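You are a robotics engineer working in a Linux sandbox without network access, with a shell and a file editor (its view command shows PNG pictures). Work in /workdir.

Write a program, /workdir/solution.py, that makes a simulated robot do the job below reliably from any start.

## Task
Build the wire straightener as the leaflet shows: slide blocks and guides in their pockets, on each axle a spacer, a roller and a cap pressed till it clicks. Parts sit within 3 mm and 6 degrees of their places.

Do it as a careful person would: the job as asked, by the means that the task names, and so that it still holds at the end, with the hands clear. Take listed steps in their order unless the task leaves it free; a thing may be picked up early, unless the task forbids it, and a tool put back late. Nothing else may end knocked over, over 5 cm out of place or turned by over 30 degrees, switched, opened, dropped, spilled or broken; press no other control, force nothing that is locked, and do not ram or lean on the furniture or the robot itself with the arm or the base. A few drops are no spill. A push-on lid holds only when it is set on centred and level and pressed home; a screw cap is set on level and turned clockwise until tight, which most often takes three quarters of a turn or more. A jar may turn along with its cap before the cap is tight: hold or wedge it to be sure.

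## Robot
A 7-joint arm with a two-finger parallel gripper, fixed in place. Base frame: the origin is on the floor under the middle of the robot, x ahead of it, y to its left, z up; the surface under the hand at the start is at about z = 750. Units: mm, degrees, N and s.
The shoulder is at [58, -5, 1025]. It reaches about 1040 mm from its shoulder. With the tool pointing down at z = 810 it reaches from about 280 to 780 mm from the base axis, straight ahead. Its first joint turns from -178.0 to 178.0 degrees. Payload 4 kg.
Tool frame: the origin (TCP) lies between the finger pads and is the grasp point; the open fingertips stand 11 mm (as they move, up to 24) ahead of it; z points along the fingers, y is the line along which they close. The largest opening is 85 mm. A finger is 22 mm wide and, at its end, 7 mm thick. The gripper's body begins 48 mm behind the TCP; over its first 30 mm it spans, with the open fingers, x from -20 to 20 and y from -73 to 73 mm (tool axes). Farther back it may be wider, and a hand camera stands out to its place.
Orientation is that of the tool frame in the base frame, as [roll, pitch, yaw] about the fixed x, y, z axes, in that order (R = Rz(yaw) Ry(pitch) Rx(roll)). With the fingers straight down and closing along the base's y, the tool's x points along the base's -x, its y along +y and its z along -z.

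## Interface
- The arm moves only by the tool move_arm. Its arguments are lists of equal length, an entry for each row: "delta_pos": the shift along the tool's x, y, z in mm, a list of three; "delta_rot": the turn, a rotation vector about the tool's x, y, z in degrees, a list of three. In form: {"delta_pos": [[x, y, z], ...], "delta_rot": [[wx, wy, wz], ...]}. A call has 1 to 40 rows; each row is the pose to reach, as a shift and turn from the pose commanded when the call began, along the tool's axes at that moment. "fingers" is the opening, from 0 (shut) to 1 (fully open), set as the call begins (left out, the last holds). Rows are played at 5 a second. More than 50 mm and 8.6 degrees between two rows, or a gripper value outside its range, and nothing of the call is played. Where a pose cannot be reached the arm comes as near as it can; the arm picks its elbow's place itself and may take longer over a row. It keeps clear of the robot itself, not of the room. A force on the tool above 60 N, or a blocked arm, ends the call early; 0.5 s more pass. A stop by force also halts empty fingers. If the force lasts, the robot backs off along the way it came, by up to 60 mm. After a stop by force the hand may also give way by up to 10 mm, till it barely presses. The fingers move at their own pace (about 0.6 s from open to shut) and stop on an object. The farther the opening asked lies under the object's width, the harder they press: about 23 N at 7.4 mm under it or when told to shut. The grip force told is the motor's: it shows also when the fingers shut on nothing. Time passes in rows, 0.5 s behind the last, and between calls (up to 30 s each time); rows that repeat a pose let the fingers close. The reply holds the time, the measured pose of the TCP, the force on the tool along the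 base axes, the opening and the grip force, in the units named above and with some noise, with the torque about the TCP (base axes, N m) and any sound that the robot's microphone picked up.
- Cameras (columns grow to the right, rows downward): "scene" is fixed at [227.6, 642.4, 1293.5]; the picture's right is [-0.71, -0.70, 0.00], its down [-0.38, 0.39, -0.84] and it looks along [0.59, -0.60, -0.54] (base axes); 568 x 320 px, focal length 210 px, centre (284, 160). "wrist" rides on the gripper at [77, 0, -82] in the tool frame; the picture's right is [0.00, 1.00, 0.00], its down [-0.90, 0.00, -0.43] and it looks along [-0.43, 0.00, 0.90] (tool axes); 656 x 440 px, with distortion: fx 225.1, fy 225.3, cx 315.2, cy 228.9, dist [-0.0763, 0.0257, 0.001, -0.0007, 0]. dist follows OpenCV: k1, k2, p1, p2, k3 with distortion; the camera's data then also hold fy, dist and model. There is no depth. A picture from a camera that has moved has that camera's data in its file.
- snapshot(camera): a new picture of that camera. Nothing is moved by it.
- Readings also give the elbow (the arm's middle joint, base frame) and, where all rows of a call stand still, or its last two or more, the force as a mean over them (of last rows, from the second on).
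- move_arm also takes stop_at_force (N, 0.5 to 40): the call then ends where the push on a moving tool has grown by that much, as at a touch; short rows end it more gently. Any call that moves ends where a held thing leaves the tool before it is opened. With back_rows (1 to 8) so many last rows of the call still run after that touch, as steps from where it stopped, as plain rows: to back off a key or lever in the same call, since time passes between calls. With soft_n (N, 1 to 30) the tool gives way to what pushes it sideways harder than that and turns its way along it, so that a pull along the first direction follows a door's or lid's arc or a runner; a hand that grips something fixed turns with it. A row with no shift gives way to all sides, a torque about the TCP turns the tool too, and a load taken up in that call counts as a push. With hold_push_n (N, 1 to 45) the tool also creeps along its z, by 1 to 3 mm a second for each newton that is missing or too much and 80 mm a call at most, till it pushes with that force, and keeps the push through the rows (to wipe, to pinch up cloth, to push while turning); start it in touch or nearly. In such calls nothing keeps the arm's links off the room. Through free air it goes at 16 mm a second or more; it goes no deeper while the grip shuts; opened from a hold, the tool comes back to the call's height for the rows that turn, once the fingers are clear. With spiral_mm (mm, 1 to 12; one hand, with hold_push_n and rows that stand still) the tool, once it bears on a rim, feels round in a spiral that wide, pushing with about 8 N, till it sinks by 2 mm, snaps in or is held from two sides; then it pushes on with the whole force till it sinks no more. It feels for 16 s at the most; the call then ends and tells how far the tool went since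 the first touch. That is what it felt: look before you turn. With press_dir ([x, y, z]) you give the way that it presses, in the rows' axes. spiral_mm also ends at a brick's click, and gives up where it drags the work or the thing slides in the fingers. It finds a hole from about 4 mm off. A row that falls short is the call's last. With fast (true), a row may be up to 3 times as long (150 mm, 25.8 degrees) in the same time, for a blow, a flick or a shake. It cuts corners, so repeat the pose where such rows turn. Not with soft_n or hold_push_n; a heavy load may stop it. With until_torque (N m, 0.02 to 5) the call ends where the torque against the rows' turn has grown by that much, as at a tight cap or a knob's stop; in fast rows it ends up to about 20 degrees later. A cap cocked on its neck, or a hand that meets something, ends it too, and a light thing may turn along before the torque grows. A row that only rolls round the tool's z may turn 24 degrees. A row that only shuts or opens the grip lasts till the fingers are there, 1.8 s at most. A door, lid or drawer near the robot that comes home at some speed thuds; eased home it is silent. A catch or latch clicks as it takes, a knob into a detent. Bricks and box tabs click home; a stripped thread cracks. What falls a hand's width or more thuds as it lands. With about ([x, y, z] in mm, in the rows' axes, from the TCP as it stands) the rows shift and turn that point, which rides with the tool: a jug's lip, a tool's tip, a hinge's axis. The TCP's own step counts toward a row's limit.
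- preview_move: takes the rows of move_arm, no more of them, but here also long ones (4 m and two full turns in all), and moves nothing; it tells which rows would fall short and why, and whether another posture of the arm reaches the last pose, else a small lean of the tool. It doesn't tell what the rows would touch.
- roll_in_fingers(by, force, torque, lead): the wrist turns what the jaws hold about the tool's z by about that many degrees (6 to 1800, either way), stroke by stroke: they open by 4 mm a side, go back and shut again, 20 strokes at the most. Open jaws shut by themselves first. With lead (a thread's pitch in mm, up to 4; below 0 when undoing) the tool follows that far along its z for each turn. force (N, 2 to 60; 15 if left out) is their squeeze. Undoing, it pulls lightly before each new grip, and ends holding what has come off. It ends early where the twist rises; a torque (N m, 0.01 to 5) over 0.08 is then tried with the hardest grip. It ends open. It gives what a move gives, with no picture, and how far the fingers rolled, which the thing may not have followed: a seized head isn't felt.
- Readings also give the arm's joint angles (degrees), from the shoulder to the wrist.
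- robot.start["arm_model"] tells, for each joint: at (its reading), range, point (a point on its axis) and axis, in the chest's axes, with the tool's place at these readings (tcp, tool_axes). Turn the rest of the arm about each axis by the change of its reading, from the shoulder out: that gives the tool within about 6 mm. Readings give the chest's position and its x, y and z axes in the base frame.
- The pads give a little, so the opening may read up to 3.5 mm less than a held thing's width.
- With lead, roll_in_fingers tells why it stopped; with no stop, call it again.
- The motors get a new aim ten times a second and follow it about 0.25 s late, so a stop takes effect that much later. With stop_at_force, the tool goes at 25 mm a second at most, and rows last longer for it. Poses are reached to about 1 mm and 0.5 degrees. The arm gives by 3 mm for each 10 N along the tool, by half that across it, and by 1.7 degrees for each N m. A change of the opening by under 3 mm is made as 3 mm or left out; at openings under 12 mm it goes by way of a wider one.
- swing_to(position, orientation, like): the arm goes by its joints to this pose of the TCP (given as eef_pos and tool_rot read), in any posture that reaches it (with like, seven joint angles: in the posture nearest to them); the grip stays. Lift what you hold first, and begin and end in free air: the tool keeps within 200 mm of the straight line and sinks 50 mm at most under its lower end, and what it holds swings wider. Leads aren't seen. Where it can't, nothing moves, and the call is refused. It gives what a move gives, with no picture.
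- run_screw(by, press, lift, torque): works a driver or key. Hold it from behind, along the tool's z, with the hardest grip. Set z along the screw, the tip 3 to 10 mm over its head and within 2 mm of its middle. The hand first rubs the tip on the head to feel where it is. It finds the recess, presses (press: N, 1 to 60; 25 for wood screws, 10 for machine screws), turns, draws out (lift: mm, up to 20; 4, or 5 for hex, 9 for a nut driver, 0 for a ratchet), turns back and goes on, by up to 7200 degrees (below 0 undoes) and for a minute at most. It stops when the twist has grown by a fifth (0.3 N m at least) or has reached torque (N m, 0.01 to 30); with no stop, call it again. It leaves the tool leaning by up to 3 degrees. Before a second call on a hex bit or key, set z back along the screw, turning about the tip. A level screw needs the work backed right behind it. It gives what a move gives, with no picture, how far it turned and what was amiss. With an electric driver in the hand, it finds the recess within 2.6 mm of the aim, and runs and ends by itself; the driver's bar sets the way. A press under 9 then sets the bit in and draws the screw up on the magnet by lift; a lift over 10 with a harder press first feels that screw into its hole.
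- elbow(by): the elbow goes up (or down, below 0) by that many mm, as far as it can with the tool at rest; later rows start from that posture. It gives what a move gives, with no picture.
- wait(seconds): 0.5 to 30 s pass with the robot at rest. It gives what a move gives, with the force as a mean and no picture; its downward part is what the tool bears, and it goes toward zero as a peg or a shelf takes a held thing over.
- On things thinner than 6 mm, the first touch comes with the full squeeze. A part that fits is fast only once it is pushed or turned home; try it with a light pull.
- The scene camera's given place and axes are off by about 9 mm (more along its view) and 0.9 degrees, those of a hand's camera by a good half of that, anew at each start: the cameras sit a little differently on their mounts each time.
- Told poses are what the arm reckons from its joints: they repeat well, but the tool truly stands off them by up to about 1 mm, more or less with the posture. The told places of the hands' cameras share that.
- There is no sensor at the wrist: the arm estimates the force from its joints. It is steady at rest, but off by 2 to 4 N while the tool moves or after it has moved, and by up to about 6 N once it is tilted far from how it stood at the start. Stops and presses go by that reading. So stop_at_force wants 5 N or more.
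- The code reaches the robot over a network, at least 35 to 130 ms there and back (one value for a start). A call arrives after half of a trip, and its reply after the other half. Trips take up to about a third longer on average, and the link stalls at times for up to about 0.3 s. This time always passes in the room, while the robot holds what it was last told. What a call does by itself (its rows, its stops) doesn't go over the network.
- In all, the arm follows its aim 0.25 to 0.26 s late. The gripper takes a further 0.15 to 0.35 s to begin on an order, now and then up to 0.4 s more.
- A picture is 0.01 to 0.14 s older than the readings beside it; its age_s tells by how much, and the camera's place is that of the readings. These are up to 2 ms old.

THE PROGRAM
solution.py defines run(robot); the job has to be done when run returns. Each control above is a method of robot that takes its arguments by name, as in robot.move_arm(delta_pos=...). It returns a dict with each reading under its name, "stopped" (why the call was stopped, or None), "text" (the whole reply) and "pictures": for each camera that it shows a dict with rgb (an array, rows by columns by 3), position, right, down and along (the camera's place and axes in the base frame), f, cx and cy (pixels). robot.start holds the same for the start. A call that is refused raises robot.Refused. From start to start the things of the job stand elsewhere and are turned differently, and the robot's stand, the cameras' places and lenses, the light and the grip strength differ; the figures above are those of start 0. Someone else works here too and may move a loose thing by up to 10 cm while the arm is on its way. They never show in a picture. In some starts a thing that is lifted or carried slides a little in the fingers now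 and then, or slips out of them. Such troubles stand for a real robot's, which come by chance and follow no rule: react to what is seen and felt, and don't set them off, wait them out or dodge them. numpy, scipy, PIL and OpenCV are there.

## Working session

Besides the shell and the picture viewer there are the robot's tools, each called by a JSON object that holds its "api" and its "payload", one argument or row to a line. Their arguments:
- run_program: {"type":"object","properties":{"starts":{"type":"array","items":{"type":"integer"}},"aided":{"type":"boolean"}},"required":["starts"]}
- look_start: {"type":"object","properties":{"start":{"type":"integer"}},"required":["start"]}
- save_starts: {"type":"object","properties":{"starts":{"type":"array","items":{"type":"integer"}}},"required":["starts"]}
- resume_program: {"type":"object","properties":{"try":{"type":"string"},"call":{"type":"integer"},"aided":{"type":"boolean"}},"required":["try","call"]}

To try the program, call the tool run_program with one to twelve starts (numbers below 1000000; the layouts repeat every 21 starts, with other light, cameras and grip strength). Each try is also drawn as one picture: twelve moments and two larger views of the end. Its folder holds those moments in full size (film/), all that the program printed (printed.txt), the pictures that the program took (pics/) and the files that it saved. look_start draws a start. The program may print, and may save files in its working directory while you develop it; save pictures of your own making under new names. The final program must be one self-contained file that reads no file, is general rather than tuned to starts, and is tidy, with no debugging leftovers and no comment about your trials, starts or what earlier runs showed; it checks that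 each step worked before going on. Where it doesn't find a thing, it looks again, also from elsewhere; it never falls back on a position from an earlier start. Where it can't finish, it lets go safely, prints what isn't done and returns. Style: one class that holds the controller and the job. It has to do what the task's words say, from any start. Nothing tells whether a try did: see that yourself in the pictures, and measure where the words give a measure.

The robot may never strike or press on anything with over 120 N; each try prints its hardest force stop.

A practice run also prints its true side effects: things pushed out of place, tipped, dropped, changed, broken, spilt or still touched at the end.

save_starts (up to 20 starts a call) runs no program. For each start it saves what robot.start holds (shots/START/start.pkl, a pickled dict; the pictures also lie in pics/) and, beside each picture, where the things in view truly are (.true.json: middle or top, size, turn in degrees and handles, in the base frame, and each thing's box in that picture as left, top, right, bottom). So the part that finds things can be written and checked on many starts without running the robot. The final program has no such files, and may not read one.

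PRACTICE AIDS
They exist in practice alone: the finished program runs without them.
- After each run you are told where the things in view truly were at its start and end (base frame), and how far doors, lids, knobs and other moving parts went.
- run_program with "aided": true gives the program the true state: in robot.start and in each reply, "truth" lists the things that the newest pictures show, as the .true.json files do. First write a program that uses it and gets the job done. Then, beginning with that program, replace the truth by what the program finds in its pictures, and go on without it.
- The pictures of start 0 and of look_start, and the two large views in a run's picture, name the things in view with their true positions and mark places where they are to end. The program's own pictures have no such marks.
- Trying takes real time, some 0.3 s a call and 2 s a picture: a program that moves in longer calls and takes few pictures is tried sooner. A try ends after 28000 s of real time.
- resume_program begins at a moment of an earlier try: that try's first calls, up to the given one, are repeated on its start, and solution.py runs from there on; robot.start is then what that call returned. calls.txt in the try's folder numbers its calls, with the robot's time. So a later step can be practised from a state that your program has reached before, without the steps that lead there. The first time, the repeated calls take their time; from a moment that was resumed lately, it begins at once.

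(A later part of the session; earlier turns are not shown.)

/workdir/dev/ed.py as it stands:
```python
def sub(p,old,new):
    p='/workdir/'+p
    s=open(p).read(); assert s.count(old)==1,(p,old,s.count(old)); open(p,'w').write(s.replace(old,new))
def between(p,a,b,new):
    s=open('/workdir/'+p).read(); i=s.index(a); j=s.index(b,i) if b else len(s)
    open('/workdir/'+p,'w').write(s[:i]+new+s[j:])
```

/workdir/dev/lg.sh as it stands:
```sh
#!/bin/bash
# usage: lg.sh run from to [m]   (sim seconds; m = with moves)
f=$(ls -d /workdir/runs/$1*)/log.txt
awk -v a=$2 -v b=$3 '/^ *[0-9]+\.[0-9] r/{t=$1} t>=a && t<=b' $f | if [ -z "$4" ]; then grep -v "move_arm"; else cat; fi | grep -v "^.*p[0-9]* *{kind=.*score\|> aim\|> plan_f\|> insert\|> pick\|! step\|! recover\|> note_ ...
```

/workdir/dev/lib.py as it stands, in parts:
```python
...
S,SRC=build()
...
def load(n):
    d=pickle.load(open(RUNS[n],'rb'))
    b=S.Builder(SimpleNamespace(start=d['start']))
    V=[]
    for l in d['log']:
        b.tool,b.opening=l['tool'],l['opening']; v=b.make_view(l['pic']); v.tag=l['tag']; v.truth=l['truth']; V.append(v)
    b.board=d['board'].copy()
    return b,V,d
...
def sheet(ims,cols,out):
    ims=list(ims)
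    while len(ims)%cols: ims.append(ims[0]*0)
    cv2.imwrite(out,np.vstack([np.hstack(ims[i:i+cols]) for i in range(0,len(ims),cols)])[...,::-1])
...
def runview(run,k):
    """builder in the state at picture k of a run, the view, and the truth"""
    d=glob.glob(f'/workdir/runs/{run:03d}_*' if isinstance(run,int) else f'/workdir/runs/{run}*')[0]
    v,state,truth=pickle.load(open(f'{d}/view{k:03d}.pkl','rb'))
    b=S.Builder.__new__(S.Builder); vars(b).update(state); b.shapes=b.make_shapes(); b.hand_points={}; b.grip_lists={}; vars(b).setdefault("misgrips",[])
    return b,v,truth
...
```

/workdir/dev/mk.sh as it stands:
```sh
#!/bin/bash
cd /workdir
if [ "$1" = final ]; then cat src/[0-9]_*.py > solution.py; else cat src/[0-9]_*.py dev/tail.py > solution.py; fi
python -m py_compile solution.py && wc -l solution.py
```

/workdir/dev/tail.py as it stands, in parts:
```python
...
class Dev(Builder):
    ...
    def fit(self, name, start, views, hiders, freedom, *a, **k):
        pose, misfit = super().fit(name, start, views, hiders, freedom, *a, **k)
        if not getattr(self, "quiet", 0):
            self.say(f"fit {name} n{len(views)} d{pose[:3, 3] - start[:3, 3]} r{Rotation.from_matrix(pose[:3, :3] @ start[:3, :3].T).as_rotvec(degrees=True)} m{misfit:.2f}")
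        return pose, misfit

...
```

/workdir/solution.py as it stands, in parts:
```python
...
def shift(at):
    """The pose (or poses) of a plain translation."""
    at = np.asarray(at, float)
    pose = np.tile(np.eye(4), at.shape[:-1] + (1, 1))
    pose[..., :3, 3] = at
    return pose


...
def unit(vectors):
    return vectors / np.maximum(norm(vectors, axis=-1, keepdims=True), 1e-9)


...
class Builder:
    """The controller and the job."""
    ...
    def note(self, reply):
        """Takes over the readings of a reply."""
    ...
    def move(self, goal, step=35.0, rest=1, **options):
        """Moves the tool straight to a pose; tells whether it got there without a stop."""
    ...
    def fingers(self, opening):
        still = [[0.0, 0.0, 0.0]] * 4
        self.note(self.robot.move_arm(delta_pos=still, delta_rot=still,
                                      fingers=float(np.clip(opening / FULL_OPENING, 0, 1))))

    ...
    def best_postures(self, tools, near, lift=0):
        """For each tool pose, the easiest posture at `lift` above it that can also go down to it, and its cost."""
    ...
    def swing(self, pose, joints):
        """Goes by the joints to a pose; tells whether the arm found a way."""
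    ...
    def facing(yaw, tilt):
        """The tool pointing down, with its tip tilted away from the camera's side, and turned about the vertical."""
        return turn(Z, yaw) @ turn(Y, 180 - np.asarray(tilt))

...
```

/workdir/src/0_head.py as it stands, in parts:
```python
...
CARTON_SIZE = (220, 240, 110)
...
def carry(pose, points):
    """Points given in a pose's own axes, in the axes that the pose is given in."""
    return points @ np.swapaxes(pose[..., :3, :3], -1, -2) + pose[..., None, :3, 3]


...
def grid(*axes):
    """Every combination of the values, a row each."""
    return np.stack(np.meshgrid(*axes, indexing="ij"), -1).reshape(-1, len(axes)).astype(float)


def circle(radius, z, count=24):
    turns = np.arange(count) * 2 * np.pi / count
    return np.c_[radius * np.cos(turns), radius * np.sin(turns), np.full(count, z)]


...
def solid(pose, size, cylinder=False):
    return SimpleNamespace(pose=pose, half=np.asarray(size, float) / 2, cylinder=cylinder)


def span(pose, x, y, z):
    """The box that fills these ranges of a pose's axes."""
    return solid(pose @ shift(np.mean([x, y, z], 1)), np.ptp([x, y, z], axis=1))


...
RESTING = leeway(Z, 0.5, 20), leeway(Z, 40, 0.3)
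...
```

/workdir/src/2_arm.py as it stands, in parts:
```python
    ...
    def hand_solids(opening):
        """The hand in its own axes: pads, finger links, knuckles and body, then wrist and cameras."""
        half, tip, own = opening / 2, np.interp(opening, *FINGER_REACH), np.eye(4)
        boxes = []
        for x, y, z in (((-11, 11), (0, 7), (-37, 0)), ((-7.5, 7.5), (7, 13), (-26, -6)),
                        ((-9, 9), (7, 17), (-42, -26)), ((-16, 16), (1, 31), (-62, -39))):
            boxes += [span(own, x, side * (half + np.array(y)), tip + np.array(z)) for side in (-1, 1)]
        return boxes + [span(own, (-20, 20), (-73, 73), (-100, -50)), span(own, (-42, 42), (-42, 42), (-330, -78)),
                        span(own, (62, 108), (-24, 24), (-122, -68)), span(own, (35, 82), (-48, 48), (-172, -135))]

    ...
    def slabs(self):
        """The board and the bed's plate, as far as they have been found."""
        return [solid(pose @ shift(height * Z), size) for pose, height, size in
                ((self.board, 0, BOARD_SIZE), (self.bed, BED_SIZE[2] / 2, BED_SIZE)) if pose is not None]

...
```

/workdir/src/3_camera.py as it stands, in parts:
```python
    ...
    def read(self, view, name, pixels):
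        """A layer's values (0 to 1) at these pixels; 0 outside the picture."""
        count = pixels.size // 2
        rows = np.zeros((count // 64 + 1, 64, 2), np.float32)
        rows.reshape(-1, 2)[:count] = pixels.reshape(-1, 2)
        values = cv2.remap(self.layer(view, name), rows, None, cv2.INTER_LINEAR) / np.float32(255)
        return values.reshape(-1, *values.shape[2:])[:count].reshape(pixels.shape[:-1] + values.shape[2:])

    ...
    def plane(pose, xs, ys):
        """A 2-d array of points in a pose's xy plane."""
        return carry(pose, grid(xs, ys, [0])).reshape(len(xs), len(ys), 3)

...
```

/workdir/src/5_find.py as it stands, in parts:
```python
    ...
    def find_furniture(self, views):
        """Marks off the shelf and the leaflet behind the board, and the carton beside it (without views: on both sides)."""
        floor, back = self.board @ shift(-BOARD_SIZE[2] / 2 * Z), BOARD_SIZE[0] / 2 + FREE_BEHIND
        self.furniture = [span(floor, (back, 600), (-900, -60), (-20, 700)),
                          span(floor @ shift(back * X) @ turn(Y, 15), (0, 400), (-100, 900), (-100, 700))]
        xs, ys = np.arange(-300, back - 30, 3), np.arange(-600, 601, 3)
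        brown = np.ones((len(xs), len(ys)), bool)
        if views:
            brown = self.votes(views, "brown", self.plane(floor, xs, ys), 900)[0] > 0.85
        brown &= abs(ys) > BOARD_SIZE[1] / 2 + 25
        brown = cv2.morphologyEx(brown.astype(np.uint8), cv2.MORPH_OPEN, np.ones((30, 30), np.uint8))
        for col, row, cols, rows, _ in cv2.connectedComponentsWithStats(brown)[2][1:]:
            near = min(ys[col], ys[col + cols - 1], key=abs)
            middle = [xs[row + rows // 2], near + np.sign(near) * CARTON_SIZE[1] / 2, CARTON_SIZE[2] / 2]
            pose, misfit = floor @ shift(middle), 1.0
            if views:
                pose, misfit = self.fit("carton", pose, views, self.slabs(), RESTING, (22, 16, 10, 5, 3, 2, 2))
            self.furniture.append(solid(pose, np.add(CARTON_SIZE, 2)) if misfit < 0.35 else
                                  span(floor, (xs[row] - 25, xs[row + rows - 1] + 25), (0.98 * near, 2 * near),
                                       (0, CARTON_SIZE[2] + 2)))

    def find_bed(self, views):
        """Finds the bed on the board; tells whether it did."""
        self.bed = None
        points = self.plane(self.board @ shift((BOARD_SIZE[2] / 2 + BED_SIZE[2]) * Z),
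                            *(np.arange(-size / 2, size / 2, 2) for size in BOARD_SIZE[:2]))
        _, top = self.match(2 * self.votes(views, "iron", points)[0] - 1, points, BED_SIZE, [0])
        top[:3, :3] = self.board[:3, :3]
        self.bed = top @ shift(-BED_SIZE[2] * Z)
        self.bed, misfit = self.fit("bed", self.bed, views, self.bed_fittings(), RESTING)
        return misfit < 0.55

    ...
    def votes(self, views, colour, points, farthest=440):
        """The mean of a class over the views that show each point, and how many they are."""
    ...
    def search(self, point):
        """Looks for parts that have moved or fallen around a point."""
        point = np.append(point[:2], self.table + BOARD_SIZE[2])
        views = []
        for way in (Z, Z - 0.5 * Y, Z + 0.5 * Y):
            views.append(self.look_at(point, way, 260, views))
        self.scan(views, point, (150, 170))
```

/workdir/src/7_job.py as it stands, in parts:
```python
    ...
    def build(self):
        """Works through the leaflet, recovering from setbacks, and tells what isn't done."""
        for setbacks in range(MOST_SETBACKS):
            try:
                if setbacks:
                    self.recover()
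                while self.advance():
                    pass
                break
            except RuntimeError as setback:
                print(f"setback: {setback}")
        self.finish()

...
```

```bash
cd /workdir/dev; export OMP_NUM_THREADS=1 OPENBLAS_NUM_THREADS=1; W=260 ./lg.sh 019_start112 385 640 m | grep -v "kind=.*misfit\|> exam\|> search" | head -70;  sed -n 205,216p ../runs/019_start112/calls.txt | cut -c1-260; grep -n "#21[0-3] " ../runs/019_start112/log.txt
```

```text
399.1 #208 p48 < plan_staging {start=<[817.7 -26.4 759.8] z[71 -4 70] yaw90> goal=<[499.5 349.9 768.6] z[ 20 -17 97] yaw50> tool=<[-16.3 0. 16.3] z[ 87 0 -50] yaw90> width=18.00 extras=[14, 14]}
#209 [0. 0. 0.] {'fingers': 0.3764705882352941} -> [773.9 -35.9 830.5] F[-0.5 -1.2 -0.3] w32.0 
411.5 #212 p49 fit spacer n1 d[0.3 0.3 0. ] r[-0. -0. 0.] m0.19
#213 [ 4.4 1.5 23.5] {'sf': 10} -> [818.2 -30. 826.3] F[-5.5 -0.3 0.3] w32.0 STOP
412.9 #213 p49 ! pick: the fingers met something over the spacer
412.9 #213 p49 > recover 
#214 [-20.4 4.2 -71. ] {} -> [816.7 -28.2 891.6] F[-13.5 -0.1 -9. ] w32.0 
429.1 #221 p52 > step [{kind=spacer at=[-14. -33.] tries=1 misses=0}]
457.2 #231 p55 < plan_staging {start=<[817.6 -26.6 759.9] z[71 -2 70] yaw93> goal=<[499.5 349.9 768.6] z[ 20 -17 97] yaw50> tool=<[-16.3 0. 16.3] z[ 87 0 -50] yaw90> width=18.00 extras=[14, 14]}
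#232 [0. 0. 0.] {'fingers': 0.3764705882352941} -> [774.7 -37.2 826.7] F[-0.7 0.4 -1.8] w32.0 
469.9 #235 p56 fit spacer n1 d[ 0.1 0.8 -0. ] r[-0. -0. 0.5] m0.14
#236 [ 4.7 0.3 23.2] {'sf': 10} -> [817.6 -30.2 823.2] F[-0.5 0.1 -0.6] w32.0 STOP
471.4 #236 p56 ! pick: the fingers met something over the spacer
471.4 #236 p56 > recover 
#237 [-21.6 5.8 -73.7] {} -> [817.7 -30.1 902.5] F[ 1.3 0.3 -1.8] w32.0 
487.8 #244 p59 > step [{kind=spacer at=[-14. -33.] tries=2 misses=0}]
517.2 #254 p62 < plan_staging {start=<[817.7 -26.5 760. ] z[71 -6 70] yaw91> goal=<[499.5 349.9 768.6] z[ 20 -17 97] yaw50> tool=<[-16.3 0. 16.3] z[ 87 0 -50] yaw90> width=18.00 extras=[14, 14]}
#255 [0. 0. 0.] {'fingers': 0.3764705882352941} -> [775. -36.6 826.9] F[-1.5 0.4 -0.8] w32.0 
530.5 #258 p63 fit spacer n1 d[ 0.2 0.6 -0. ] r[-0. -0. 0.9] m0.19
#259 [ 5.6 -1.4 24.1] {'sf': 10} -> [817.4 -27.7 822.5] F[-4.7 1.6 -0.4] w32.0 STOP
532.0 #259 p63 ! pick: the fingers met something over the spacer
532.0 #259 p63 > recover 
#260 [-21. 7.2 -74.5] {} -> [817.1 -28.9 897.6] F[-5.9 0.7 -5.1] w32.0 
548.3 #267 p66 > step [{kind=spacer at=[-14. -33.] tries=3 misses=0}]
586.4 #285 p71 < plan_staging {start=<[817.8 -26.3 759.7] z[74 -2 68] yaw93> goal=<[ 514.1 -100.1 770. ] z[-38 -32 87] yaw-50> tool=<[-17.1 0. 12.6] z[ 94 0 -34] yaw90> width=18.00 extras=[14, 14]}
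#286 [0. 0. 0.] {'fingers': 0.3764705882352941} -> [790.5 -69.9 825.4] F[-0.5 0.4 -0.5] w32.0 
612.5 #291 p72 fit spacer n1 d[ 0.4 0.7 -0. ] r[ 0. 0. -0.2] m0.17
#292 [ 8.7 -1.5 22.8] {'sf': 10} -> [816.3 -27.4 801. ] F[0.4 0.6 1.4] w32.0 
#293 [ 8.2 -2.2 18.5] {'sf': 8} -> [815.4 -28.3 781. ] F[-0.2 0.8 -1. ] w32.0 
#294 [-0.4 0.3 0.5] {'sf': 8} -> [816.8 -27.3 781.2] F[-0.5 0.4 0.9] w32.0 
#295 [ 1. -0.6 0.1] {'sf': 8} -> [815.5 -28.2 780.1] F[-0.8 0.4 -0.5] w32.0 
#296 [0. 0. 0.] {'fingers': 0.0} -> [815.6 -28.3 780.3] F[-0.8 0.3 -0.4] w17.6 
#297 [-17.7 4.1 -41.8] {} -> [816. -28.4 826.4] F[-1.6 0.6 -1.2] w17.6 
622.1 #297 p72 > set_down 
#300 [21.1 -0.1 25.6] {'sf': 10} -> [520.2 -93.7 801.1] F[ 1.6 -0.8 1.1] w17.6 
#301 [ 9.8 0.3 11.6] {'sf': 6} -> [520.2 -94.6 789.3] F[-0.7 -0.2 0.1] w17.6 STOP
#302 [0. 0. 0.] {'fingers': 0.37176470588235294} -> [520.2 -94.5 789.3] F[-0.8 -0.1 -0.3] w31.6 
#303 [-28.9 0.2 -34.5] {} -> [519.9 -94.7 834.1] F[ 1.4 -0.1 -1.5] w31.6 
205 393.8 s swing_to
206 397.4 s swing_to
207 399.1 s swing_to
208 399.2 s snapshot
209 403.2 s move_arm
210 407.9 s swing_to
211 411.5 s swing_to
212 411.6 s snapshot
213 412.9 s move_arm
214 415.2 s move_arm
215 420.7 s swing_to
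216 420.9 s snapshot
245: 411.5 r447 #212 p49   fit spacer n1 d[0.3 0.3 0. ] r[-0. -0.  0.] m0.19
246:        #213 move_arm [ 4.4  1.5 23.5] {'stop_at_force': 10} -> [818.2 -30.  826.3] F[-5.5 -0.3  0.3] w32.0 stopped in row 2: the force on the tool changed by as much as was aske 
247: 412.9 r448 #213 p49   ! pick: the fingers met something over the spacer
248: 412.9 r448 #213 p49  ! step: the fingers met something over the spacer
249: 412.9 r448 #213 p49 > recover 
```

```bash
cd /workdir; cat src/[0-9]_*.py > solution.py; cat >> solution.py <<'E'


def run(robot):
    np.set_printoptions(suppress=True, precision=1, linewidth=200)
    b = Builder.__new__(Builder); b.robot = robot; b.clicked = False; b.lag = 0; b.note(robot.start)
    print(b.tool, b.force, b.joints)
    b.shoulder = np.array([59.9, 0.1, 1024.9])
    def go(p):
        j, c = b.best_postures(p[None], b.joints)
        b.swing(p, j[0])
    b.move(shift([-40, 0, 20]) @ b.tool)
    print(b.tool[:3, 3], b.force)
    for y in (-30,):
        for z in (830, 900):
            for tilt in (0, 15, 30, 45):
                p = shift([770, y, z]) @ b.facing(180, tilt)
                p = p if p[0, 2] >= 0 else shift([770, y, z]) @ b.facing(0, tilt)
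                if tilt == 0:
                    p = shift([770, y, z]) @ b.facing(0, 0)
                go(p)
                b.move(shift([80, 0, 0]) @ p, step=2.5, stop_at_force=6)
                print(y, z, tilt, 'x axis', b.tool[:3, 0], 'stop', b.tool[:3, 3], b.force, robot.wait(seconds=0.5)['wrist_torque'])
                b.move(p)
E
python -m py_compile solution.py
```

```text
(no output)
```

{"api": "resume_program", "payload": {
  "try": "019_start112",
  "call": 211
}}

```text
start 112: the program ran to its end; ended at 503 s after 33 calls; force stops 0; side effects: none; picture: runs/020_start112/film.png
truly, at the start (base frame, mm): blue slide block middle [550.0, 347.0, 786.0], turned -71.0 degrees; blue slide block middle [538.0, 202.0, 786.0], turned -24.0 degrees; yellow wire guide middle [498.0, 80.0, 784.0], turned -174.0 degrees; yellow wire guide middle [691.0, -267.0, 772.0], turned -4.0 degrees; brass spacer middle [482.0, -130.0, 767.0], turned -140.0 degrees; grooved steel roller middle [645.0, 225.0, 768.0], turned 177.0 degrees; brass spacer middle [730.0, -260.0, 759.0], turned 176.0 degrees; grooved steel roller middle [653.0, 297.0, 768.0], turned 39.0 degrees; brass spacer middle [604.0, -292.0, 755.0], turned 156.0 degrees; grooved steel roller middle [468.0, 147.0, 768.0], turned -38.0 degrees; brass spacer middle [819.0, -26.0, 759.0], turned 79.0 degrees; grooved steel roller middle [571.0, 267.0, 768.0], turned 11.0 degrees; brass spacer middle [547.0, 24.0, 767.0], turned 132.0 degrees; grooved steel roller middle [570.0, 147.0, 768.0], turned 180.0 degrees; red axle cap middle [605.0, -70.0, 768.0], turned -56.0 degrees; red axle cap middle [462.0, -2.0, 768.0], turned 127.0 degrees
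truly, at the end (base frame, mm): blue slide block middle [721.0, 47.0, 800.0], turned -90.0 degrees; blue slide block middle [721.0, 113.0, 800.0], turned -90.0 degrees; yellow wire guide middle [498.0, 80.0, 784.0], turned -174.0 degrees; yellow wire guide middle [691.0, -267.0, 772.0], turned -4.0 degrees; brass spacer middle [750.0, 80.0, 799.0], turned -85.0 degrees; grooved steel roller middle [645.0, 225.0, 768.0], turned 177.0 degrees; brass spacer middle [721.0, 113.0, 799.0], turned 5.0 degrees; grooved steel roller middle [653.0, 297.0, 768.0], turned 39.0 degrees; brass spacer middle [749.0, 14.0, 799.0], turned 103.0 degrees; grooved steel roller middle [468.0, 147.0, 768.0], turned -38.0 degrees; brass spacer middle [819.0, -26.0, 759.0], turned 79.0 degrees; grooved steel roller middle [571.0, 267.0, 768.0], turned 11.0 degrees; brass spacer middle [750.0, 146.0, 799.0], turned 115.0 degrees; grooved steel roller middle [570.0, 147.0, 768.0], turned 180.0 degrees; red axle cap middle [605.0, -70.0, 768.0], turned -56.0 degrees; red axle cap middle [516.0, -195.0, 768.0], turned 64.0 degrees
[[ -1.    0.    0.3 816.4]
 [  0.    1.    0.1 -30.8]
 [ -0.3   0.1  -1.  826.6]
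 [  0.    0.    0.    1. ]] [-7.  -2.6 -2. ] [   9.6   67.4   46.3   44.   -51.6   67.6 -157.2]
[778.6 -28.4 848.5] [ 1.1 -0.6 -1.1]
-30 830 0 x axis [-1.  0. -0.] stop [785.3 -30.4 829.7] [-0.9 -1.2 -2.3] [0.25, -0.1, -0.02]
-30 830 15 x axis [-1.   0.  -0.3] stop [816.4 -30.3 829.2] [-0.4  0.5 -1.1] [-0.01, -0.06, -0.01]
-30 830 30 x axis [-0.9  0.  -0.5] stop [825.3 -29.7 830.8] [-0.4  1.8 -1. ] [-0.07, 0.16, 0.06]
-30 830 45 x axis [-0.7  0.  -0.7] stop [821.7 -30.5 830.5] [-1.7  1.7 -0.4] [-0.06, 0.08, -0.03]
-30 900 0 x axis [-1. -0.  0.] stop [770.9 -30.1 899.6] [ 1.5  1.1 -1.7] [-0.12, 0.18, 0.15]
-30 900 15 x axis [-1.  -0.  -0.3] stop [816.8 -30.5 900.9] [-3.4  1.  -1.8] [0.02, -0.33, 0.08]
-30 900 30 x axis [-0.9  0.  -0.5] stop [825.  -30.5 899.8] [-0.5 -0.8 -0.3] [0.22, 0.12, 0.17]
-30 900 45 x axis [-0.7  0.  -0.7] stop [821.8 -30.  900.4] [-1.5  2.  -0.8] [-0.13, 0.01, -0.03]
```

```bash
cd /workdir; ls runs/020_start112 runs/020_start112/film; cat runs/020_start112/calls.txt | tail -35 | tr '\n' ';'; python - <<'E'
import cv2,glob,numpy as np
fs=sorted(glob.glob('/workdir/runs/020_start112/film/*.png'))
ims=[cv2.imread(f) for f in fs]
print([i.shape for i in ims])
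ims=[cv2.resize(i[20:200,120:360],None,fx=1.7,fy=1.7,interpolation=cv2.INTER_CUBIC) for i in ims[:12] if i.shape==ims[0].shape]
while len(ims)%4: ims.append(ims[0]*0)
cv2.imwrite('/tmp/a.png',np.vstack([np.hstack(ims[i:i+4]) for i in range(0,len(ims),4)]))
E
```

```text
runs/020_start112:
calls.txt
film
film.png
printed.txt
solution.py

runs/020_start112/film:
00_0s.png
01_27s.png
02_61s.png
03_101s.png
04_123s.png
05_153s.png
06_182s.png
07_228s.png
08_269s.png
09_349s.png
10_411s.png
11_503s.png
210 407.9 s swing_to;211 411.5 s swing_to;212 413.5 s move_arm;213 416.5 s swing_to;214 418.8 s move_arm;215 419.9 s wait;216 421.3 s move_arm;217 423.8 s swing_to;218 428.6 s move_arm;219 429.7 s wait;220 431.0 s move_arm;221 433.4 s swing_to;222 439.0 s move_arm;223 440.1 s wait;224 441.3 s move_arm;225 448.6 s swing_to;226 453.8 s move_arm;227 454.9 s wait;228 456.3 s move_arm;229 467.1 s swing_to;230 468.1 s move_arm;231 469.3 s wait;232 470.3 s move_arm;233 473.3 s swing_to;234 478.1 s move_arm;235 479.2 s wait;236 480.4 s move_arm;237 483.1 s swing_to;238 488.8 s move_arm;239 489.9 s wait;240 491.1 s move_arm;241 495.2 s swing_to;242 500.4 s move_arm;243 501.6 s wait;244 502.9 s move_arm;[(400, 640, 3), (400, 640, 3), (400, 640, 3), (400, 640, 3), (400, 640, 3), (400, 640, 3), (400, 640, 3), (400, 640, 3), (400, 640, 3), (400, 640, 3), (400, 640, 3), (400, 640, 3)]
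```

View /tmp/a.png

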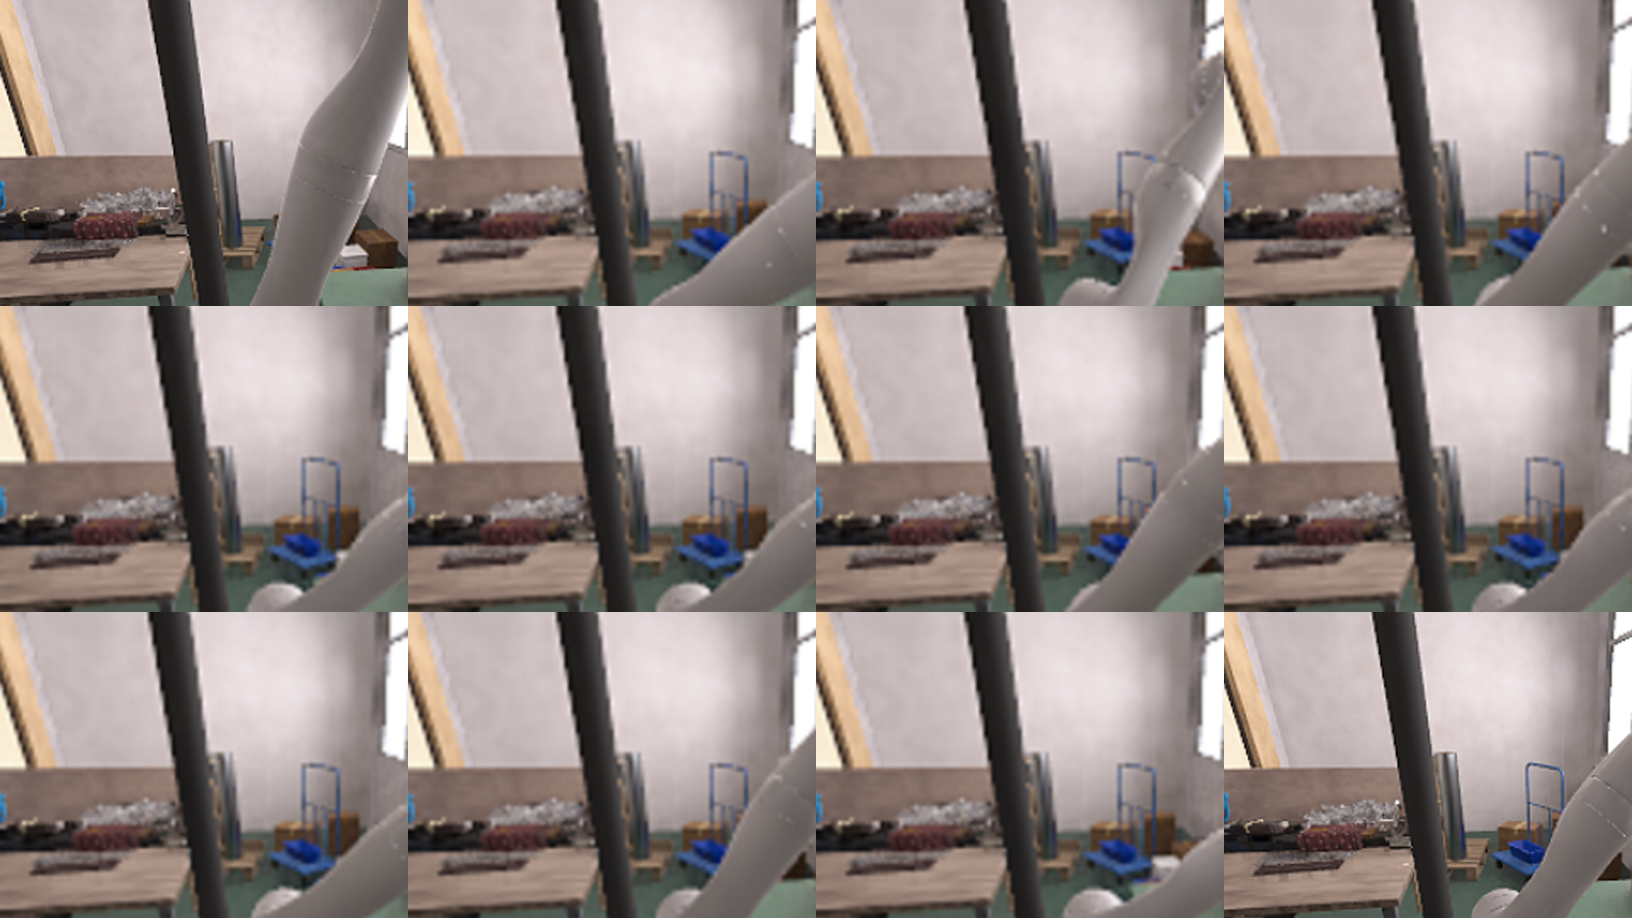

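View /workdir/runs/020_start112/film.png

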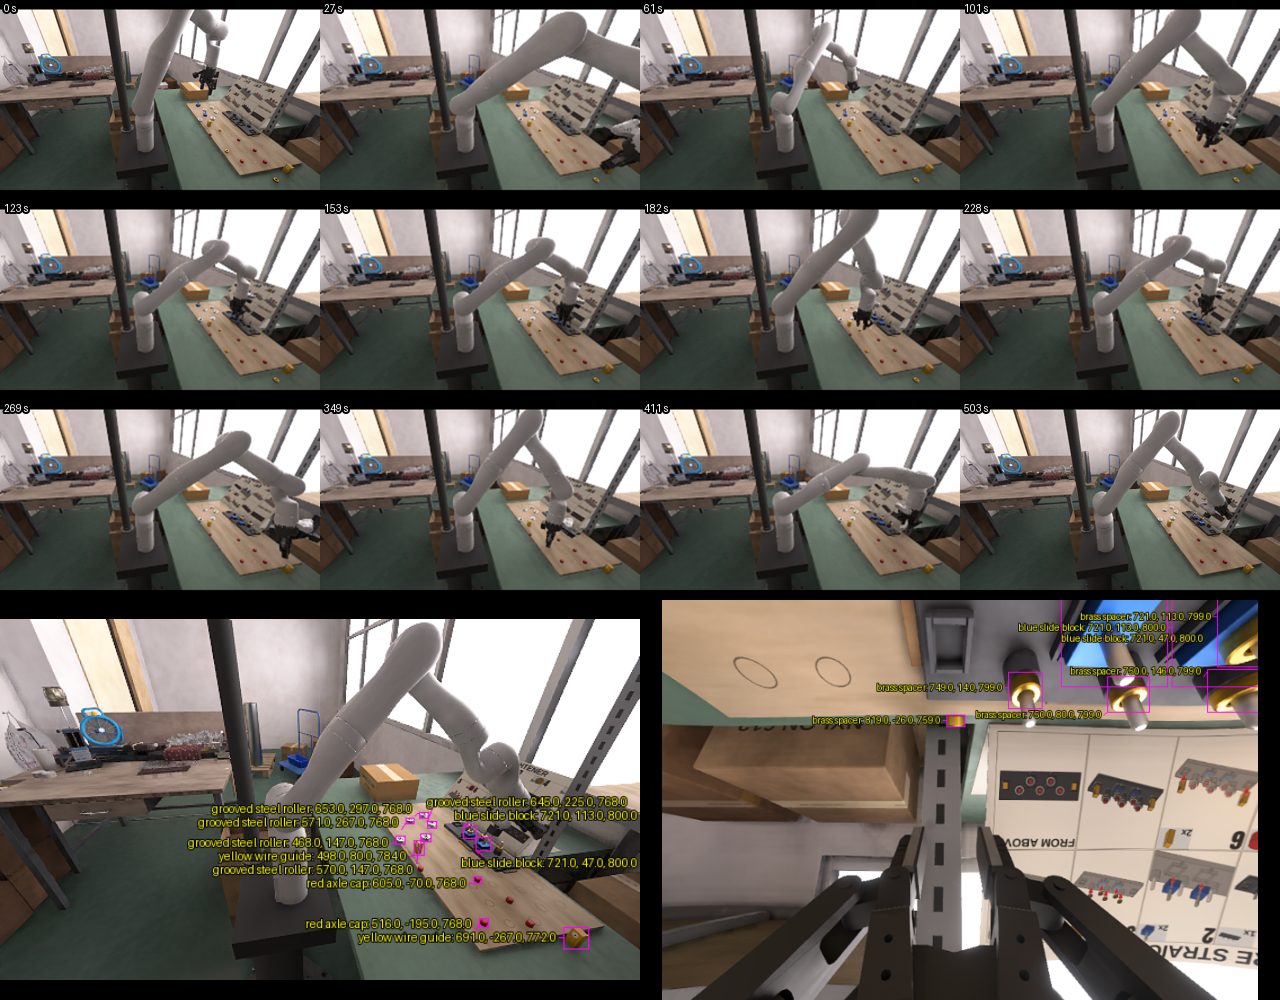

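```bash
cd /workdir; cat src/[0-9]_*.py > solution.py; cat >> solution.py <<'E'


def run(robot):
    import pickle
    b = Builder(robot)
    cam = robot.start["pictures"]["scene"]
    eye, along, right = (np.array(cam[k], float) for k in ("position", "along", "right"))
    out = []
    spot = eye + 290 * unit(along * [1, 1, 0]) - 290 * Z
    yaw = np.degrees(np.arctan2(right[1], right[0]))
    b.fingers(32)
    for spin in (0, 90, 180):
        p = shift(spot) @ b.facing(yaw + spin, 0)
        j, c = b.best_postures(p[None], b.joints)
        print(c, b.swing(p, j[0]))
        out.append((b.tool, b.joints, robot.snapshot(camera="scene")["pictures"]["scene"]))
    pickle.dump(out, open("hand.pkl", "wb"))
E
python -m py_compile solution.py
```

```text
(no output)
```

{"api": "run_program", "payload": {
  "starts": [0],
  "aided": true
}}

```text
start 0: the program ran to its end; ended at 20 s after 7 calls; force stops 0; side effects: none; picture: runs/021_start0/film.png
truly, at the start (base frame, mm): blue slide block middle [741.0, 508.0, 786.0], turned 60.0 degrees; blue slide block middle [635.0, 300.0, 786.0], turned 128.0 degrees; yellow wire guide middle [503.0, 368.0, 784.0], turned -139.0 degrees; yellow wire guide middle [514.0, 210.0, 784.0], turned -145.0 degrees; brass spacer middle [594.0, 95.0, 767.0], turned -166.0 degrees; grooved steel roller middle [483.0, 421.0, 768.0], turned -8.0 degrees; brass spacer middle [366.0, -24.0, 755.0], turned -26.0 degrees; grooved steel roller middle [533.0, 292.0, 768.0], turned 81.0 degrees; brass spacer middle [723.0, -146.0, 755.0], turned 30.0 degrees; grooved steel roller middle [599.0, 582.0, 756.0], turned -97.0 degrees; brass spacer middle [469.0, 35.0, 767.0], turned 105.0 degrees; grooved steel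 roller middle [571.0, 342.0, 768.0], turned -103.0 degrees; brass spacer middle [630.0, 92.0, 767.0], turned 10.0 degrees; grooved steel roller middle [509.0, 548.0, 768.0], turned -178.0 degrees; red axle cap middle [508.0, 106.0, 768.0], turned 92.0 degrees; red axle cap middle [606.0, -84.0, 768.0], turned -53.0 degrees
truly, at the end (base frame, mm): blue slide block middle [741.0, 508.0, 786.0], turned 60.0 degrees; blue slide block middle [635.0, 300.0, 786.0], turned 128.0 degrees; yellow wire guide middle [503.0, 368.0, 784.0], turned -139.0 degrees; yellow wire guide middle [514.0, 210.0, 784.0], turned -145.0 degrees; brass spacer middle [594.0, 95.0, 767.0], turned -166.0 degrees; grooved steel roller middle [483.0, 421.0, 768.0], turned -8.0 degrees; grooved steel roller middle [533.0, 292.0, 768.0], turned 81.0 degrees; grooved steel roller middle [599.0, 582.0, 756.0], turned -97.0 degrees; grooved steel roller middle [571.0, 342.0, 768.0], turned -103.0 degrees; brass spacer middle [630.0, 92.0, 767.0], turned 10.0 degrees; grooved steel roller middle [509.0, 548.0, 768.0], turned -178.0 degrees; red axle cap middle [508.0, 106.0, 768.0], turned 92.0 degrees; red axle cap middle [572.0, 290.0, 768.0], turned -6.0 degrees; red axle cap middle [543.0, 125.0, 768.0], turned -136.0 degrees; straightener kit board middle [635.0, 230.0, 759.0], turned -90.0 degrees; carton of handles middle [610.0, 740.0, 805.0], turned -90.0 degrees
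[0.71835703] True
[0.44864297] True
[0.888057] True
```

```bash
cd /workdir/dev; cat > t_tmp.py <<'E'
from lib import *
out=pickle.load(open('../runs/021_start0/hand.pkl','rb'))
ims=[]
for tool,j,p in out:
    R=np.array([p['right'],p['down'],p['along']]); e=np.array(p['position'])
    def pr(P):
        l=(P-e)@R.T; return l[...,:2]/l[...,2:]*p['f']+[p['cx'],p['cy']]
    c=pr(tool[:3,3]-120*tool[:3,2]); k=3.2
    M=np.array([[k,0,260-k*c[0]],[0,k,480-k*c[1]]])
    im=cv2.warpAffine(p['rgb'],M,(520,800),flags=cv2.INTER_CUBIC)
    im=(255*(im/255.)**.7).astype(np.uint8)
    for b in S.Builder.hand_solids(32):
        P=S.carry(tool@b.pose,S.grid(*[(-1,1)]*3)*b.half); q=pr(P)*k+M[:,2]
        cv2.polylines(im,[cv2.convexHull(q.astype(np.int32))],True,(255,0,0),1)
    for d in range(60,320,20):
        for x in (-60,60):
          for ax in (0,1):
            q=pr(S.carry(tool,np.array([[x*(ax==0),x*(ax==1),-d]])))[0]*k+M[:,2]; cv2.circle(im,tuple(q.astype(int)),2,(0,255,0) if ax==0 else (0,0,255),-1)
    ims.append(im); print(j)
sheet(ims,3,'/tmp/a.png')
E
python t_tmp.py
```

```text
[49.3 38.4 -0.1 59.4 -0.1 82.3 -4.7]
[49.6 38.3  0.5 59.4 -0.4 82.2 85.5]
[ 27.   49.2 -58.5  57.7  40.3  91.2 151.5]
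```

View /tmp/a.png

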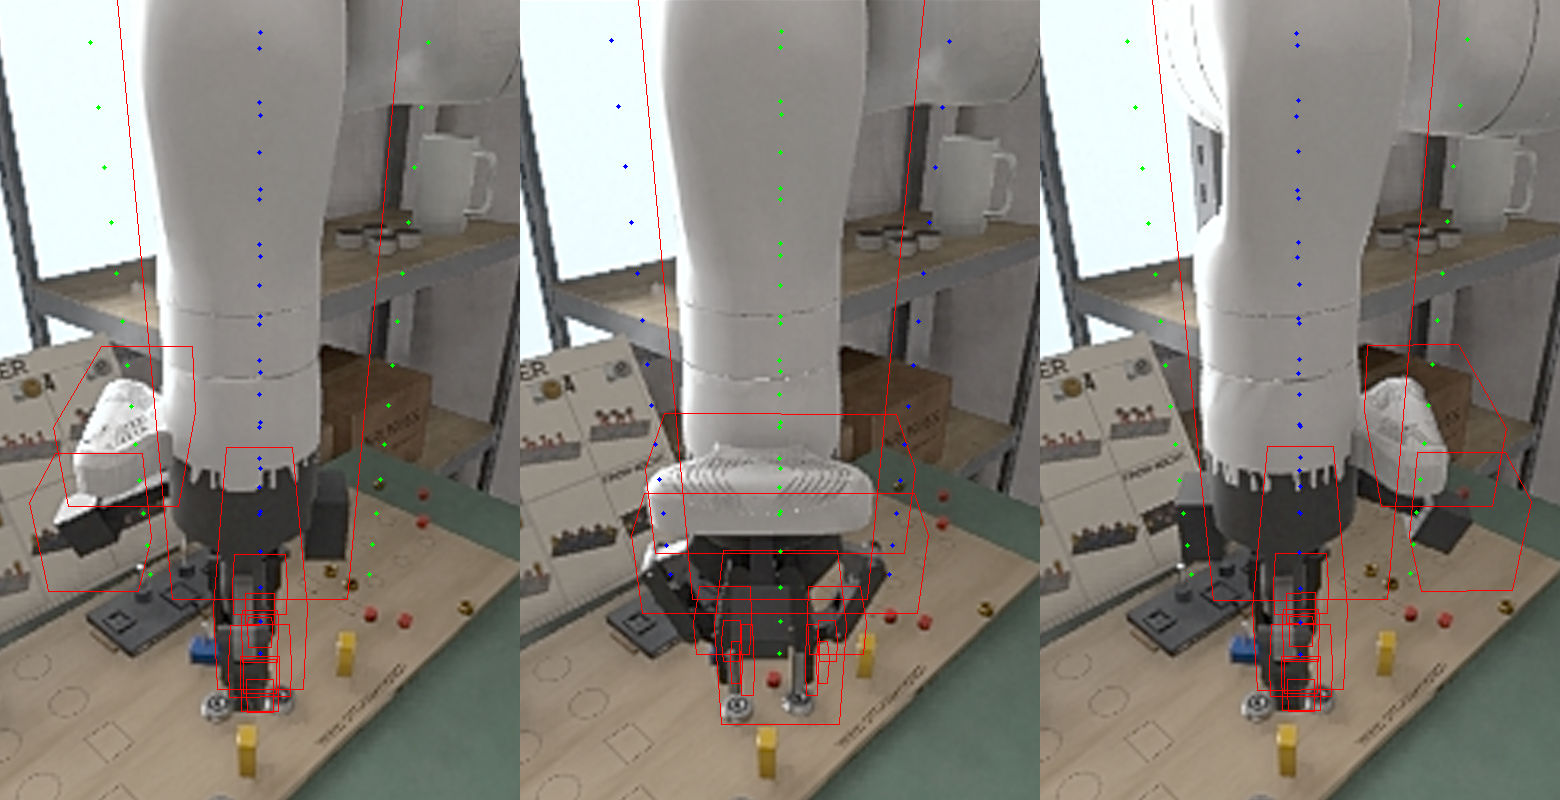

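```bash
cd /workdir/dev; export OMP_NUM_THREADS=1 OPENBLAS_NUM_THREADS=1; cp -r ../src src_v3; cat > e1.py <<'E'
from ed import *
sub('../src/2_arm.py','''knuckles and body, then wrist and cameras."""''','''knuckles and body, then wrist, cameras and the box opposite."""''')
sub('../src/2_arm.py','''span(own, (35, 82), (-48, 48), (-172, -135))]''','''span(own, (35, 82), (-48, 48), (-172, -135)),
                        span(own, (-62, -42), (-20, 20), (-150, -106))]''')
between('../src/5_find.py','''            middle = [xs[row + rows // 2]''','''    def find_bed''','''            middle = floor @ shift([xs[row + rows // 2], near + np.sign(near) * CARTON_SIZE[1] / 2, CARTON_SIZE[2] / 2])
            fits = [self.fit("carton", middle @ shift(by * X), views, self.slabs(), RESTING, (22, 16, 10, 5, 3, 2, 2))
                    for by in (-70, -35, 0, 35, 70) if views]
            pose, misfit = min(fits, key=lambda found: found[1], default=(middle, 1.0))
            doubt = 25 + max(CARTON_SIZE[0] - rows * 3, 0)
            self.furniture.append(solid(pose, np.add(CARTON_SIZE, 2)) if misfit < 0.35 else
                                  span(floor, (xs[row] - doubt, xs[row + rows - 1] + doubt), (0.98 * near, 2 * near),
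                                       (0, CARTON_SIZE[2] + 2)))

''')
E
cat ed.py; python e1.py; sed -n 46,70p ../src/5_find.py
```

```text
def sub(p,old,new):
    p='/workdir/'+p
    s=open(p).read(); assert s.count(old)==1,(p,old,s.count(old)); open(p,'w').write(s.replace(old,new))
def between(p,a,b,new):
    s=open('/workdir/'+p).read(); i=s.index(a); j=s.index(b,i) if b else len(s)
    open('/workdir/'+p,'w').write(s[:i]+new+s[j:])
    def find_furniture(self, views):
        """Marks off the shelf and the leaflet behind the board, and the carton beside it (without views: on both sides)."""
        floor, back = self.board @ shift(-BOARD_SIZE[2] / 2 * Z), BOARD_SIZE[0] / 2 + FREE_BEHIND
        self.furniture = [span(floor, (back, 600), (-900, -60), (-20, 700)),
                          span(floor @ shift(back * X) @ turn(Y, 15), (0, 400), (-100, 900), (-100, 700))]
        xs, ys = np.arange(-300, back - 30, 3), np.arange(-600, 601, 3)
        brown = np.ones((len(xs), len(ys)), bool)
        if views:
            brown = self.votes(views, "brown", self.plane(floor, xs, ys), 900)[0] > 0.85
        brown &= abs(ys) > BOARD_SIZE[1] / 2 + 25
        brown = cv2.morphologyEx(brown.astype(np.uint8), cv2.MORPH_OPEN, np.ones((30, 30), np.uint8))
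        for col, row, cols, rows, _ in cv2.connectedComponentsWithStats(brown)[2][1:]:
            near = min(ys[col], ys[col + cols - 1], key=abs)
            middle = [xs[row + rows // 2], near + np.sign(near) * CARTON_SIZE[1] / 2, CARTON_SIZE[2] / 2]
            pose, misfit = floor @ shift(middle), 1.0
            if views:
                pose, misfit = self.fit("carton", pose, views, self.slabs(), RESTING, (22, 16, 10, 5, 3, 2, 2))
            self.furniture.append(solid(pose, np.add(CARTON_SIZE, 2)) if misfit < 0.35 else
                                  span(floor, (xs[row] - 25, xs[row + rows - 1] + 25), (0.98 * near, 2 * near),
                                       (0, CARTON_SIZE[2] + 2)))

    def find_bed(self, views):
        """Finds the bed on the board; tells whether it did."""
        self.bed = None
        points = self.plane(self.board @ shift((BOARD_SIZE[2] / 2 + BED_SIZE[2]) * Z),Traceback (most recent call last):
  File "/workdir/dev/e1.py", line 2, in <module>
    sub('../src/2_arm.py','''knuckles and body, then wrist and cameras."""''','''knuckles and body, then wrist, cameras and the box opposite."""''')
    ~~~^^^^^^^^^^^^^^^^^^^^^^^^^^^^^^^^^^^^^^^^^^^^^^^^^^^^^^^^^^^^^^^^^^^^^^^^^^^^^^^^^^^^^^^^^^^^^^^^^^^^^^^^^^^^^^^^^^^^^^^^^^^^^^^^^^^^^^^^^^^^^
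  File "/workdir/dev/ed.py", line 3, in sub
    s=open(p).read(); assert s.count(old)==1,(p,old,s.count(old)); open(p,'w').write(s.replace(old,new))
      ~~~~^^^
FileNotFoundError: [Errno 2] No such file or directory: '/workdir/../src/2_arm.py'
```

```bash
cd /workdir/dev; export OMP_NUM_THREADS=1 OPENBLAS_NUM_THREADS=1; sed -i "s#'\.\./src#'src#" e1.py; python e1.py; cat > t_tmp.py <<'E'
from lib import *
import os,re
ims=[]
for d in sorted(glob.glob('/workdir/runs/01[6-9]_*')):
    run=os.path.basename(d)
    m=re.search(r' p(\d+) +fit carton n(\d+)',open(d+'/log.txt').read())
    if not m: continue
    k1=int(m.group(1)); n=int(m.group(2))
    try: b=runview(run,k1+1)[0]
    except Exception: continue
    V=[runview(run,k)[1] for k in range(k1-n+1,k1+1)]
    for v in V: v.maps={}
    floor=b.board@S.shift(-6*S.Z); b.furniture=b.furniture[:2]; b.bed=None
    xs, ys = np.arange(-300, 210 - 30, 3), np.arange(-600, 601, 3)
    vt=b.votes(V,'brown',b.plane(floor,xs,ys),900)[0]
    im=np.dstack([vt*255,vt*255,(vt>.85)*255]).astype(np.uint8).copy(); cv2.putText(im,run,(2,12),0,.4,(255,0,0)); ims.append(im)
sheet(ims,4,'/tmp/a.png')
E
python t_tmp.py
```

```text
(no output)
```

View /tmp/a.png

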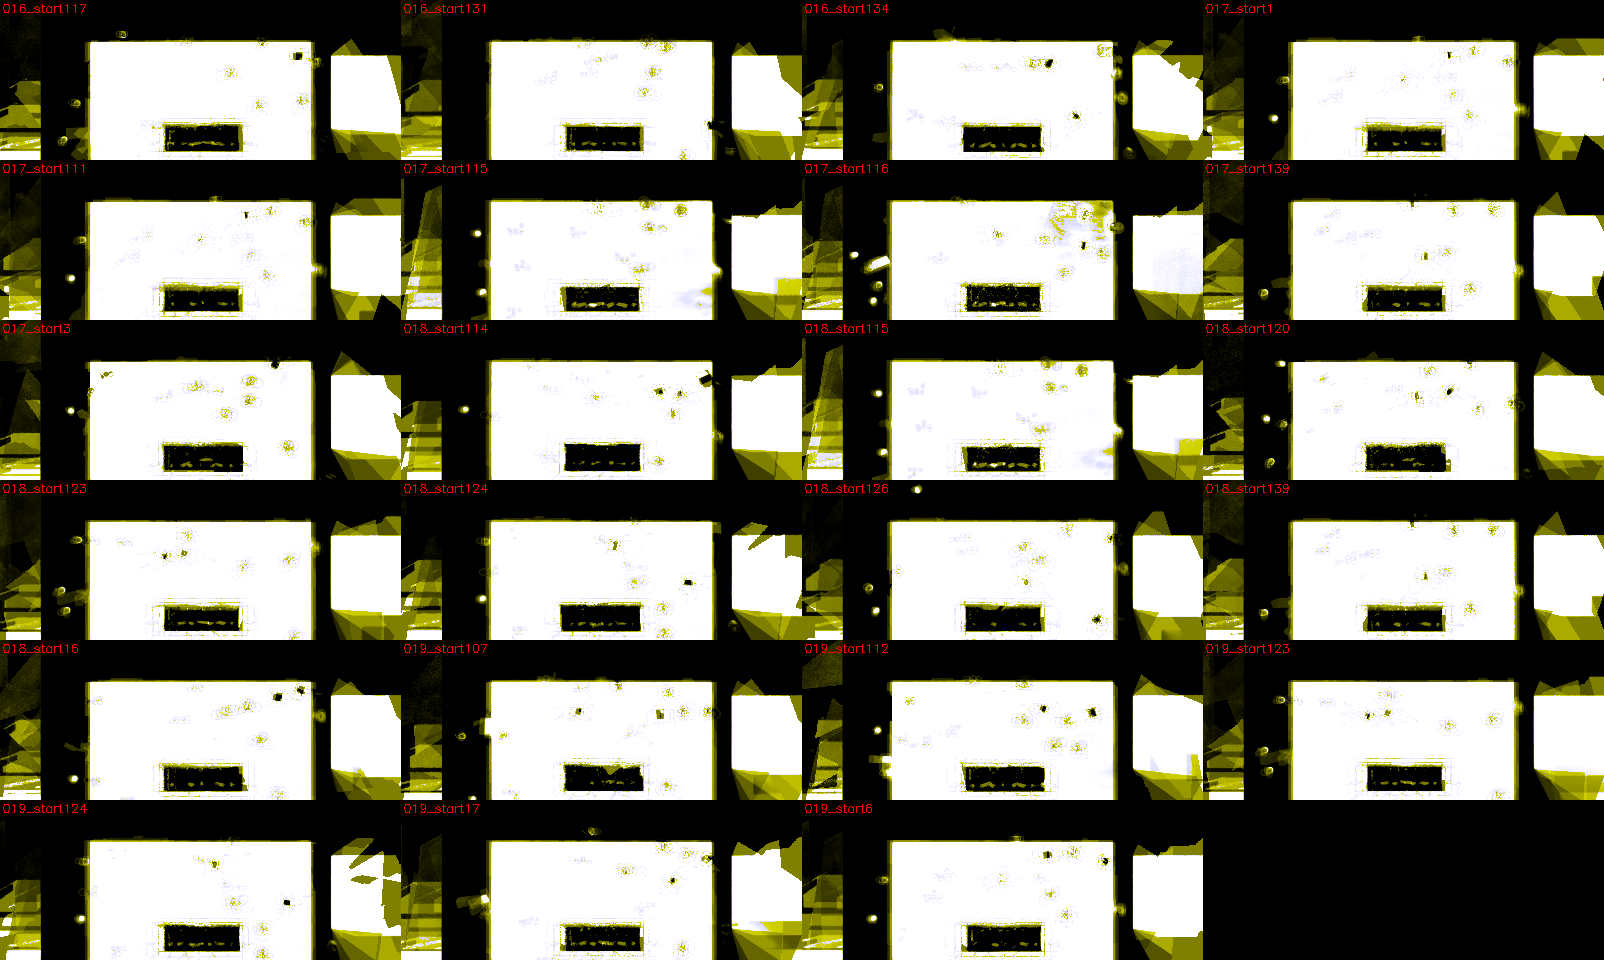

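```bash
cd /workdir/dev; cat > e1.py <<'E'
from ed import *
sub('src/7_job.py','''            except RuntimeError as setback:
                print(f"setback''','''            except (RuntimeError, ValueError, self.robot.Refused) as setback:
                print(f"setback''')
E
python e1.py; ./mk.sh
```

```text
1599 solution.py
```

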